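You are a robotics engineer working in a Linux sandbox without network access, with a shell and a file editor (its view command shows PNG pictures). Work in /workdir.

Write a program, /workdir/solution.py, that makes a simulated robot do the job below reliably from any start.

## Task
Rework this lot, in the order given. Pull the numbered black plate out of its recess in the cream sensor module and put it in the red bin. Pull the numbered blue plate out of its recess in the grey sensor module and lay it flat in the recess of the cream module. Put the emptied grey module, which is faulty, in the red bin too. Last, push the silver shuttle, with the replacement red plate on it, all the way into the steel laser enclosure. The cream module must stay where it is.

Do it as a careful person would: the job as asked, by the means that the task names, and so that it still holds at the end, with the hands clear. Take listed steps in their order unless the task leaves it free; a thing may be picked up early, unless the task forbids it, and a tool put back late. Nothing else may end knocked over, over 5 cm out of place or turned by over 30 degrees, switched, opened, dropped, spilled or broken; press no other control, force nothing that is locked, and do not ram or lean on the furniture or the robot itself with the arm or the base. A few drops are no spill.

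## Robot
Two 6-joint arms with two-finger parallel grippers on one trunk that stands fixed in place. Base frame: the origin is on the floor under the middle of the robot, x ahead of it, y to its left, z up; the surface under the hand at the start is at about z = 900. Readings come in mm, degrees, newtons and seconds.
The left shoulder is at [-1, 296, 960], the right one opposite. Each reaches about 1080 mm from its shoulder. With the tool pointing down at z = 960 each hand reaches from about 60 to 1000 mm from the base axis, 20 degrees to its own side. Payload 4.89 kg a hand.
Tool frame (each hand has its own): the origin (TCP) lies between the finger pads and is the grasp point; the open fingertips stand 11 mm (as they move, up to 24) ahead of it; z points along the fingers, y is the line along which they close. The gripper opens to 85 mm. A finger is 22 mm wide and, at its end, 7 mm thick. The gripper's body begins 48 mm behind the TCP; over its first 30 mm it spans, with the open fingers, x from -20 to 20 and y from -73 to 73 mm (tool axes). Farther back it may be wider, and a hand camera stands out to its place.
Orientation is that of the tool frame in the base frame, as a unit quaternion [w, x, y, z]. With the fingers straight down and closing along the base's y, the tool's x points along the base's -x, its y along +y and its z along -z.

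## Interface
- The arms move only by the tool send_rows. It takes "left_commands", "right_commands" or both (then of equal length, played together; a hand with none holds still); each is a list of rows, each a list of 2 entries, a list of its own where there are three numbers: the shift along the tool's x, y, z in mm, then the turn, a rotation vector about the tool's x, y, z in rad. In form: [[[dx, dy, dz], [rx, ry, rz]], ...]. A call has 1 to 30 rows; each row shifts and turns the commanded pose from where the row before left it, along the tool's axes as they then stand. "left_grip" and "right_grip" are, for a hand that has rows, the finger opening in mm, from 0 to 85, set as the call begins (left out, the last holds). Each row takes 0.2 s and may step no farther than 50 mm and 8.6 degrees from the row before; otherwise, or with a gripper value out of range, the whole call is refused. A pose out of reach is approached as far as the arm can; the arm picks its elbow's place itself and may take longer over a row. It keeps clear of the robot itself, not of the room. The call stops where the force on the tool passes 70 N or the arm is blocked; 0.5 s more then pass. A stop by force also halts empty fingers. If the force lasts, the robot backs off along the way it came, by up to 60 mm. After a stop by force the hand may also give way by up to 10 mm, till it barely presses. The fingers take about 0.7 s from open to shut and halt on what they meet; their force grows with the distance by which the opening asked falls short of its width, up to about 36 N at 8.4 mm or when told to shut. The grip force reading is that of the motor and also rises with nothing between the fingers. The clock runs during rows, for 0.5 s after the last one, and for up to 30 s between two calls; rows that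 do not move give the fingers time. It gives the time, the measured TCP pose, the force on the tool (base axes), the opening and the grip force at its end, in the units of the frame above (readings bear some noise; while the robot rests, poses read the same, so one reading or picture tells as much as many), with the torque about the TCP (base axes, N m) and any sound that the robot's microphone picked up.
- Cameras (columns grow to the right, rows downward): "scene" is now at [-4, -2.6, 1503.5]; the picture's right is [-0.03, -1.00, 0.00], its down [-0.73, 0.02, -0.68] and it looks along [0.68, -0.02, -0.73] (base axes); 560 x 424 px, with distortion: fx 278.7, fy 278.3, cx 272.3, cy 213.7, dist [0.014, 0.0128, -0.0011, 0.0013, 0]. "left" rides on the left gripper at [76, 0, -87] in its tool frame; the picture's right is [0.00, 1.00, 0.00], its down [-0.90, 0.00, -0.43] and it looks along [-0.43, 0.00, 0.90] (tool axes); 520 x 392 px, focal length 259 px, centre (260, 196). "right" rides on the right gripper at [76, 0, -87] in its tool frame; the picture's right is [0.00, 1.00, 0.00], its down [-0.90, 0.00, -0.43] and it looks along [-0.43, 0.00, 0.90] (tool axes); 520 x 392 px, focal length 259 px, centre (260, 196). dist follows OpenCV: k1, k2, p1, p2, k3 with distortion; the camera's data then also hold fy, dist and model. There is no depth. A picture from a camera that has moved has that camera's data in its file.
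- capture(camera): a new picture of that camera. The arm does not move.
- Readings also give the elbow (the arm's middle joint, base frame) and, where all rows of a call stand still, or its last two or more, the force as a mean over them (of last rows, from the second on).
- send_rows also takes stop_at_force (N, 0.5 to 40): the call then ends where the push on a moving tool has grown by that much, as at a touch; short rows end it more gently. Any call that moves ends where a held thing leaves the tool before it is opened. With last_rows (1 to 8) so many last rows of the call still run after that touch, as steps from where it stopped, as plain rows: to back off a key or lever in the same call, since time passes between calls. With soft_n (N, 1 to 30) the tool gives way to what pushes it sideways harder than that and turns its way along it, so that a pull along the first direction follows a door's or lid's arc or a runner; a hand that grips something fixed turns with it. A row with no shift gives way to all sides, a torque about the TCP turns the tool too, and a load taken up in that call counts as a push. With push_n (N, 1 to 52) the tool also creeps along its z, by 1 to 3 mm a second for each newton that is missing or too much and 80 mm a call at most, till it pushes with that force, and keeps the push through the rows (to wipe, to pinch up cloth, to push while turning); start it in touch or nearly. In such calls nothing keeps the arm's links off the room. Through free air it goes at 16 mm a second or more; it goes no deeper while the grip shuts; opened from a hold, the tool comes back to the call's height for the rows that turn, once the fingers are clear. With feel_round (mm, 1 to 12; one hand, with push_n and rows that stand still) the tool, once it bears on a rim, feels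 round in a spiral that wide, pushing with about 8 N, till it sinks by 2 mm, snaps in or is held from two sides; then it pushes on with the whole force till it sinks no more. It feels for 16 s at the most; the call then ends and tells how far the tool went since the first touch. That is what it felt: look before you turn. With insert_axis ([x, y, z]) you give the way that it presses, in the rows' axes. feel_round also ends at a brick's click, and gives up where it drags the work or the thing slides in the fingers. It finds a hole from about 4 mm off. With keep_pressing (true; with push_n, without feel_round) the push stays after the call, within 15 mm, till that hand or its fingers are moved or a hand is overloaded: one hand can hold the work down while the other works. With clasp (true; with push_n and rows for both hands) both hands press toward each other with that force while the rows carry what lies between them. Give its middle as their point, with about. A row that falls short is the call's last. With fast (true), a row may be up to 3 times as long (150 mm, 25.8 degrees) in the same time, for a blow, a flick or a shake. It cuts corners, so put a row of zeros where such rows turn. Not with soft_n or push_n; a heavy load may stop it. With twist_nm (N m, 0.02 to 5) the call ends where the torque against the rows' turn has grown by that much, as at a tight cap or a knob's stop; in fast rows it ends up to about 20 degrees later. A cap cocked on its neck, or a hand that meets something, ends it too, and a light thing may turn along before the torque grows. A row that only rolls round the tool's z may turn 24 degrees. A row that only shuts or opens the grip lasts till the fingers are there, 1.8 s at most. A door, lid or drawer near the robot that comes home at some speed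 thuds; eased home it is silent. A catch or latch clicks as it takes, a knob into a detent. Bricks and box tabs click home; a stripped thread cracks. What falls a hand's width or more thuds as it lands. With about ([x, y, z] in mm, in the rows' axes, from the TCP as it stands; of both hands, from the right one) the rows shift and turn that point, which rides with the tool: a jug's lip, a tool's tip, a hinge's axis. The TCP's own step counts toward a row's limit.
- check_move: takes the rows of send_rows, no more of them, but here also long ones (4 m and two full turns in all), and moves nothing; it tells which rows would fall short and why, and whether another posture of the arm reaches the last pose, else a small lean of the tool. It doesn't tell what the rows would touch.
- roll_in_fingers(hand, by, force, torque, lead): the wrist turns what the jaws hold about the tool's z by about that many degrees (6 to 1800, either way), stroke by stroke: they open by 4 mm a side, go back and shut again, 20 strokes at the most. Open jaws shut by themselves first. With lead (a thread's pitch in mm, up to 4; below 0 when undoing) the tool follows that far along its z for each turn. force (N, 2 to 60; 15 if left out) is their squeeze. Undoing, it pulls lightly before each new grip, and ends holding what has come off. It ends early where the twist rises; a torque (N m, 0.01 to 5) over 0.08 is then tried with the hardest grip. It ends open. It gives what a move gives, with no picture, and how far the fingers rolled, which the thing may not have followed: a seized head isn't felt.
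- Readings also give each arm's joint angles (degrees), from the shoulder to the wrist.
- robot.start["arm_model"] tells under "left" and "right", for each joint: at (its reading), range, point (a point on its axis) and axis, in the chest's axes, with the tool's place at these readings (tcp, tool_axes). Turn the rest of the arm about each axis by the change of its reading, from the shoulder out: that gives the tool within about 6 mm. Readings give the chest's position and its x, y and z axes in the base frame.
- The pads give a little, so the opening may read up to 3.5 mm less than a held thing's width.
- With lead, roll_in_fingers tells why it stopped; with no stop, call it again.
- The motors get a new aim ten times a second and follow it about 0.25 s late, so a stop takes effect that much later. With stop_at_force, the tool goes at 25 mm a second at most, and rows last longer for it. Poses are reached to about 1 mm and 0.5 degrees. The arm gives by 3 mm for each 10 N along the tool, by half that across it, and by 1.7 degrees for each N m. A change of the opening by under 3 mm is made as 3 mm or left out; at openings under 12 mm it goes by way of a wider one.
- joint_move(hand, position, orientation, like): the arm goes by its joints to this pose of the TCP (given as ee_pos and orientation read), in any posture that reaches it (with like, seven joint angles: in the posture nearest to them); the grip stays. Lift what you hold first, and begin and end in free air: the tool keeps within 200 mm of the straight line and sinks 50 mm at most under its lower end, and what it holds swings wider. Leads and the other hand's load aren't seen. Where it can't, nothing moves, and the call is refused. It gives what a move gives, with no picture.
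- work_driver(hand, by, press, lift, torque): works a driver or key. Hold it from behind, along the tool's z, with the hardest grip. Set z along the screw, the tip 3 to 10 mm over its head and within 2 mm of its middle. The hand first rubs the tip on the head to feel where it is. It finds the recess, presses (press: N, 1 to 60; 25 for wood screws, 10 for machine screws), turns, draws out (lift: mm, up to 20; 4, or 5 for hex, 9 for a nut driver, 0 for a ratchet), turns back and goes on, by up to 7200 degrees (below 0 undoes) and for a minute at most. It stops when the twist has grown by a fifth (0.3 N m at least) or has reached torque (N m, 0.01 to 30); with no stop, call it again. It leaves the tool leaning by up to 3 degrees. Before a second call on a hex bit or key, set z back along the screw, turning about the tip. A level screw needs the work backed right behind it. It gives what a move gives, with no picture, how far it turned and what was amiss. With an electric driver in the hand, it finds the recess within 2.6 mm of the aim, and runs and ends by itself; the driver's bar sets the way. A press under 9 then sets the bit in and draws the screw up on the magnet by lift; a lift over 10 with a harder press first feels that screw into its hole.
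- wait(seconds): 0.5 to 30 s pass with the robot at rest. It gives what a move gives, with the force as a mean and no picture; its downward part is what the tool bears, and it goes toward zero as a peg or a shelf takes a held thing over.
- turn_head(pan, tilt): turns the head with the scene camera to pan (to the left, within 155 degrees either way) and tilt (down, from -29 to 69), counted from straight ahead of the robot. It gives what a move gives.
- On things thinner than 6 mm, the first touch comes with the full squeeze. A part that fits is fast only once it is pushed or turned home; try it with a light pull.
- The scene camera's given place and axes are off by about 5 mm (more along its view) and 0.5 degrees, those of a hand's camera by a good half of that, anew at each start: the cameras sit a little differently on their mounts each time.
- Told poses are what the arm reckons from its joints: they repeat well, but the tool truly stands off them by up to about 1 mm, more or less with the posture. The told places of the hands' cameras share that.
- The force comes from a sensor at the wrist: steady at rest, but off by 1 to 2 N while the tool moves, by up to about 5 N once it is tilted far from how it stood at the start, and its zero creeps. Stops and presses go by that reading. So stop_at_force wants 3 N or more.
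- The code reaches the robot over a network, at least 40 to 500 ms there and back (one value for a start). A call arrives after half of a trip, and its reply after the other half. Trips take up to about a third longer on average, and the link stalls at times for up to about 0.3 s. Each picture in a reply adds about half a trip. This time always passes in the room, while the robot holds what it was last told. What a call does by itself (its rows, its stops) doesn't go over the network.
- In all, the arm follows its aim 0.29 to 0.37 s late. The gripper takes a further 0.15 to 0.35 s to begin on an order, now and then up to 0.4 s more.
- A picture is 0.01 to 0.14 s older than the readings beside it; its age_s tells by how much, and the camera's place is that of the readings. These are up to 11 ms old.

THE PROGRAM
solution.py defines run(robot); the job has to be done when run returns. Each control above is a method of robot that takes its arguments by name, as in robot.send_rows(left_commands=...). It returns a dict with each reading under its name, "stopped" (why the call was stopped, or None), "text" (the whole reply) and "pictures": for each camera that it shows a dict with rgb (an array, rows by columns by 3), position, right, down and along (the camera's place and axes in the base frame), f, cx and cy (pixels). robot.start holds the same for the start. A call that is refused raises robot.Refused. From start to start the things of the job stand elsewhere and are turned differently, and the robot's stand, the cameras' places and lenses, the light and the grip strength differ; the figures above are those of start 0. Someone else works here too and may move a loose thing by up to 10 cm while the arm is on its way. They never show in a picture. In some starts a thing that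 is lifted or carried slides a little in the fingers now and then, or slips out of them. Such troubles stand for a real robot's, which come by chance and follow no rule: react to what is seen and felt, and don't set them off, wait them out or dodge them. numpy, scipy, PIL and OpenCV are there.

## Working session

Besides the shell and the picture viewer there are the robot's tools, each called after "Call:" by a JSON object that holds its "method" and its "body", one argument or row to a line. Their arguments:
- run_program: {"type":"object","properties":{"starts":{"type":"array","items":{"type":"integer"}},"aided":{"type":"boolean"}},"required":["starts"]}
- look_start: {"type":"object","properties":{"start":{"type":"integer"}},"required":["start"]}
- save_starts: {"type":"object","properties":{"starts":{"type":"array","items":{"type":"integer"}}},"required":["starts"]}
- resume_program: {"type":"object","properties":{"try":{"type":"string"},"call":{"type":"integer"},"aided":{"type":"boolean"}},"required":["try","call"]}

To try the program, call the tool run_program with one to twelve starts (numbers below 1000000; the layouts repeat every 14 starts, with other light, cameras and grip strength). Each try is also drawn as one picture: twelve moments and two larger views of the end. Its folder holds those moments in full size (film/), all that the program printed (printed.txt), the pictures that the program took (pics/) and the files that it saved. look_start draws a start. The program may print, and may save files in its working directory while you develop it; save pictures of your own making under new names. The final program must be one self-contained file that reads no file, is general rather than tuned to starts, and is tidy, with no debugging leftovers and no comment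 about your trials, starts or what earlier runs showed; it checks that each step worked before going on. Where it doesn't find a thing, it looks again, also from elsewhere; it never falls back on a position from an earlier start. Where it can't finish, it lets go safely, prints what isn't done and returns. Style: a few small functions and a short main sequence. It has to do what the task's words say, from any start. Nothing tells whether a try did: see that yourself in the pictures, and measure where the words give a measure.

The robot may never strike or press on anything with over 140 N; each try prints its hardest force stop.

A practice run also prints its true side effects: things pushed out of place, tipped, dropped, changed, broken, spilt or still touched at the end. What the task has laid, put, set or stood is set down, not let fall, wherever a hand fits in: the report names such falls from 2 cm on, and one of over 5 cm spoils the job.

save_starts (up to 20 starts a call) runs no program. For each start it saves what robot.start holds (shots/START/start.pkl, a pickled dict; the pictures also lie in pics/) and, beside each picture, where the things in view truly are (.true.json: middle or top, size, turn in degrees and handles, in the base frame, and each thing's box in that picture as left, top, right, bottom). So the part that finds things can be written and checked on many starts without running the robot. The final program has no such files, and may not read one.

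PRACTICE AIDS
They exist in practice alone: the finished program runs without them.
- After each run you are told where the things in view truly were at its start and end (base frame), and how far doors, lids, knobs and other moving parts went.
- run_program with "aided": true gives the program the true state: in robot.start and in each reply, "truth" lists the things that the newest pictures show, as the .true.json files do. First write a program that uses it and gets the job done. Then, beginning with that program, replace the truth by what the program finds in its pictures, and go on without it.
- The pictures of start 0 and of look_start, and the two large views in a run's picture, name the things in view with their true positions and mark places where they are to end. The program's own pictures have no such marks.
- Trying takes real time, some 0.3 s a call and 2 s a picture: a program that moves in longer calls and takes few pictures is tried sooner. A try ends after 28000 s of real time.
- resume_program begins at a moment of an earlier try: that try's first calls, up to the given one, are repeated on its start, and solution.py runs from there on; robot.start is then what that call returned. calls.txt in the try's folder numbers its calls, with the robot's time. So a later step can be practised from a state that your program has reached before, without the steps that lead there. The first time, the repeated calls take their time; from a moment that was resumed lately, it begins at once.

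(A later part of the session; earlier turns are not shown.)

View /workdir/pics/ends.png

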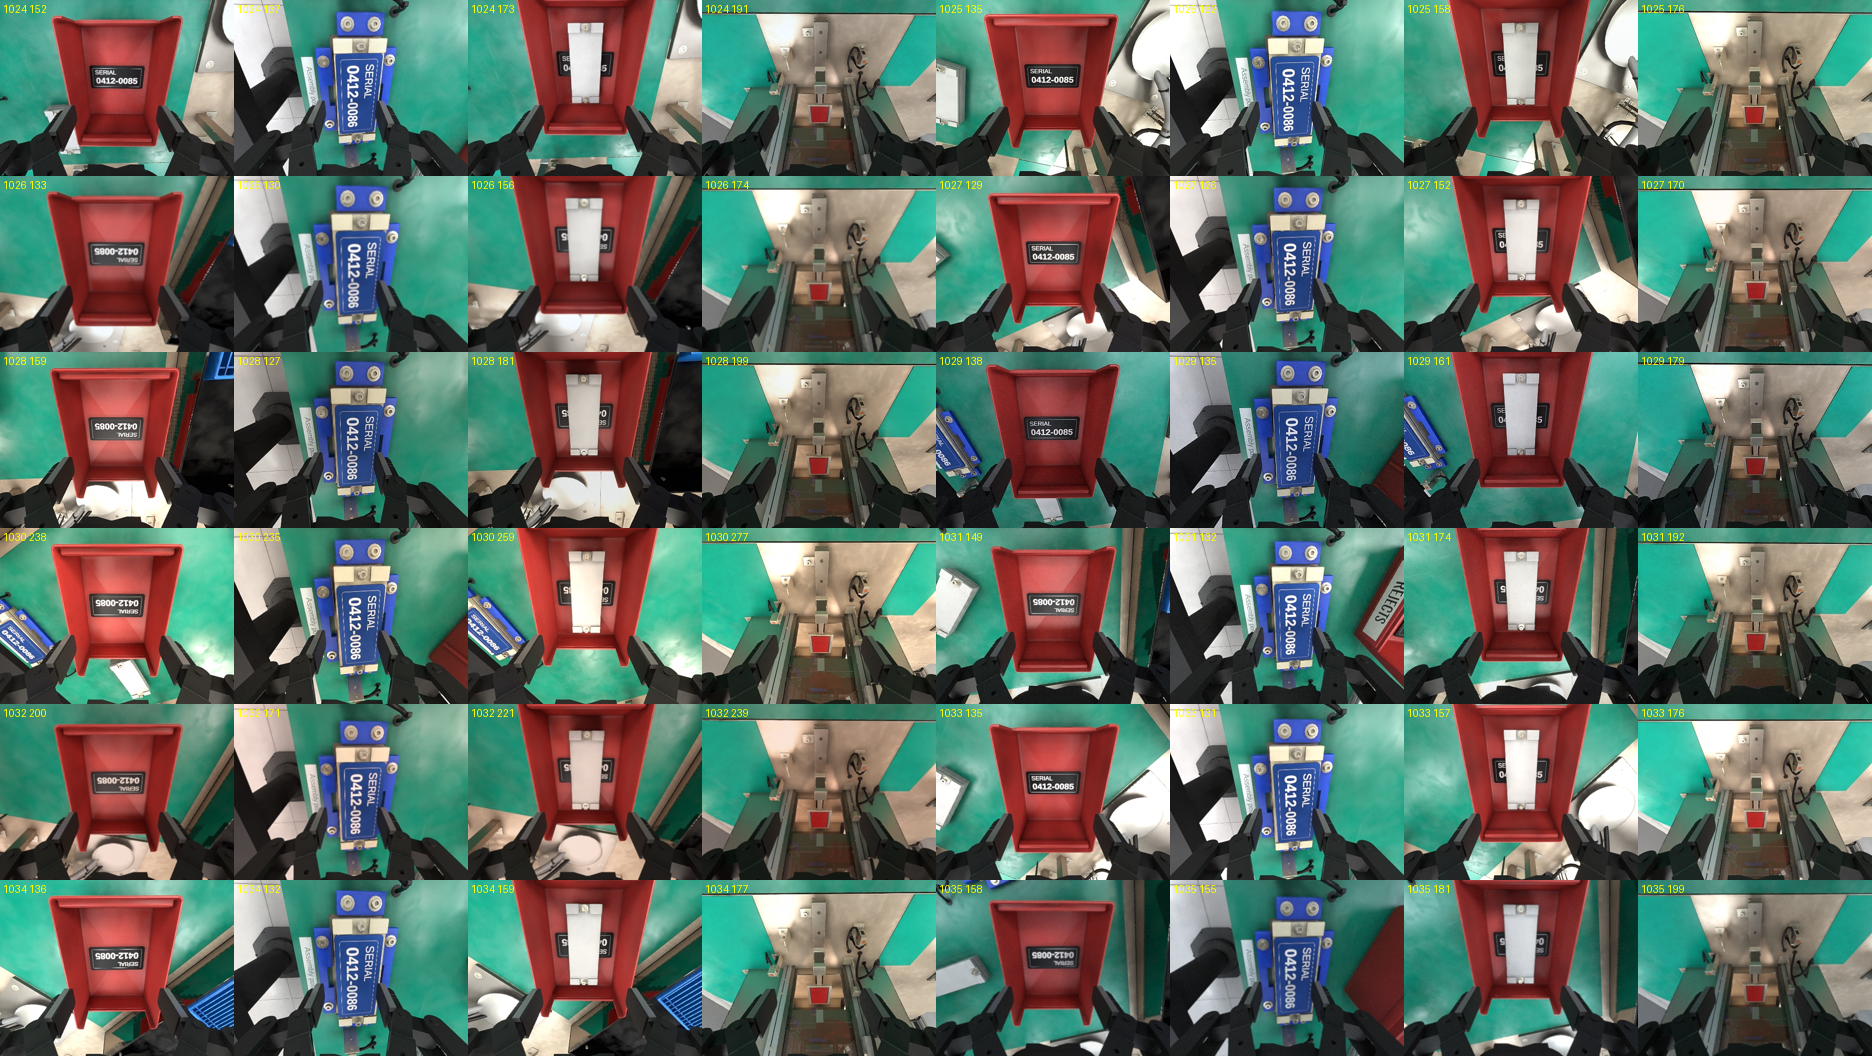

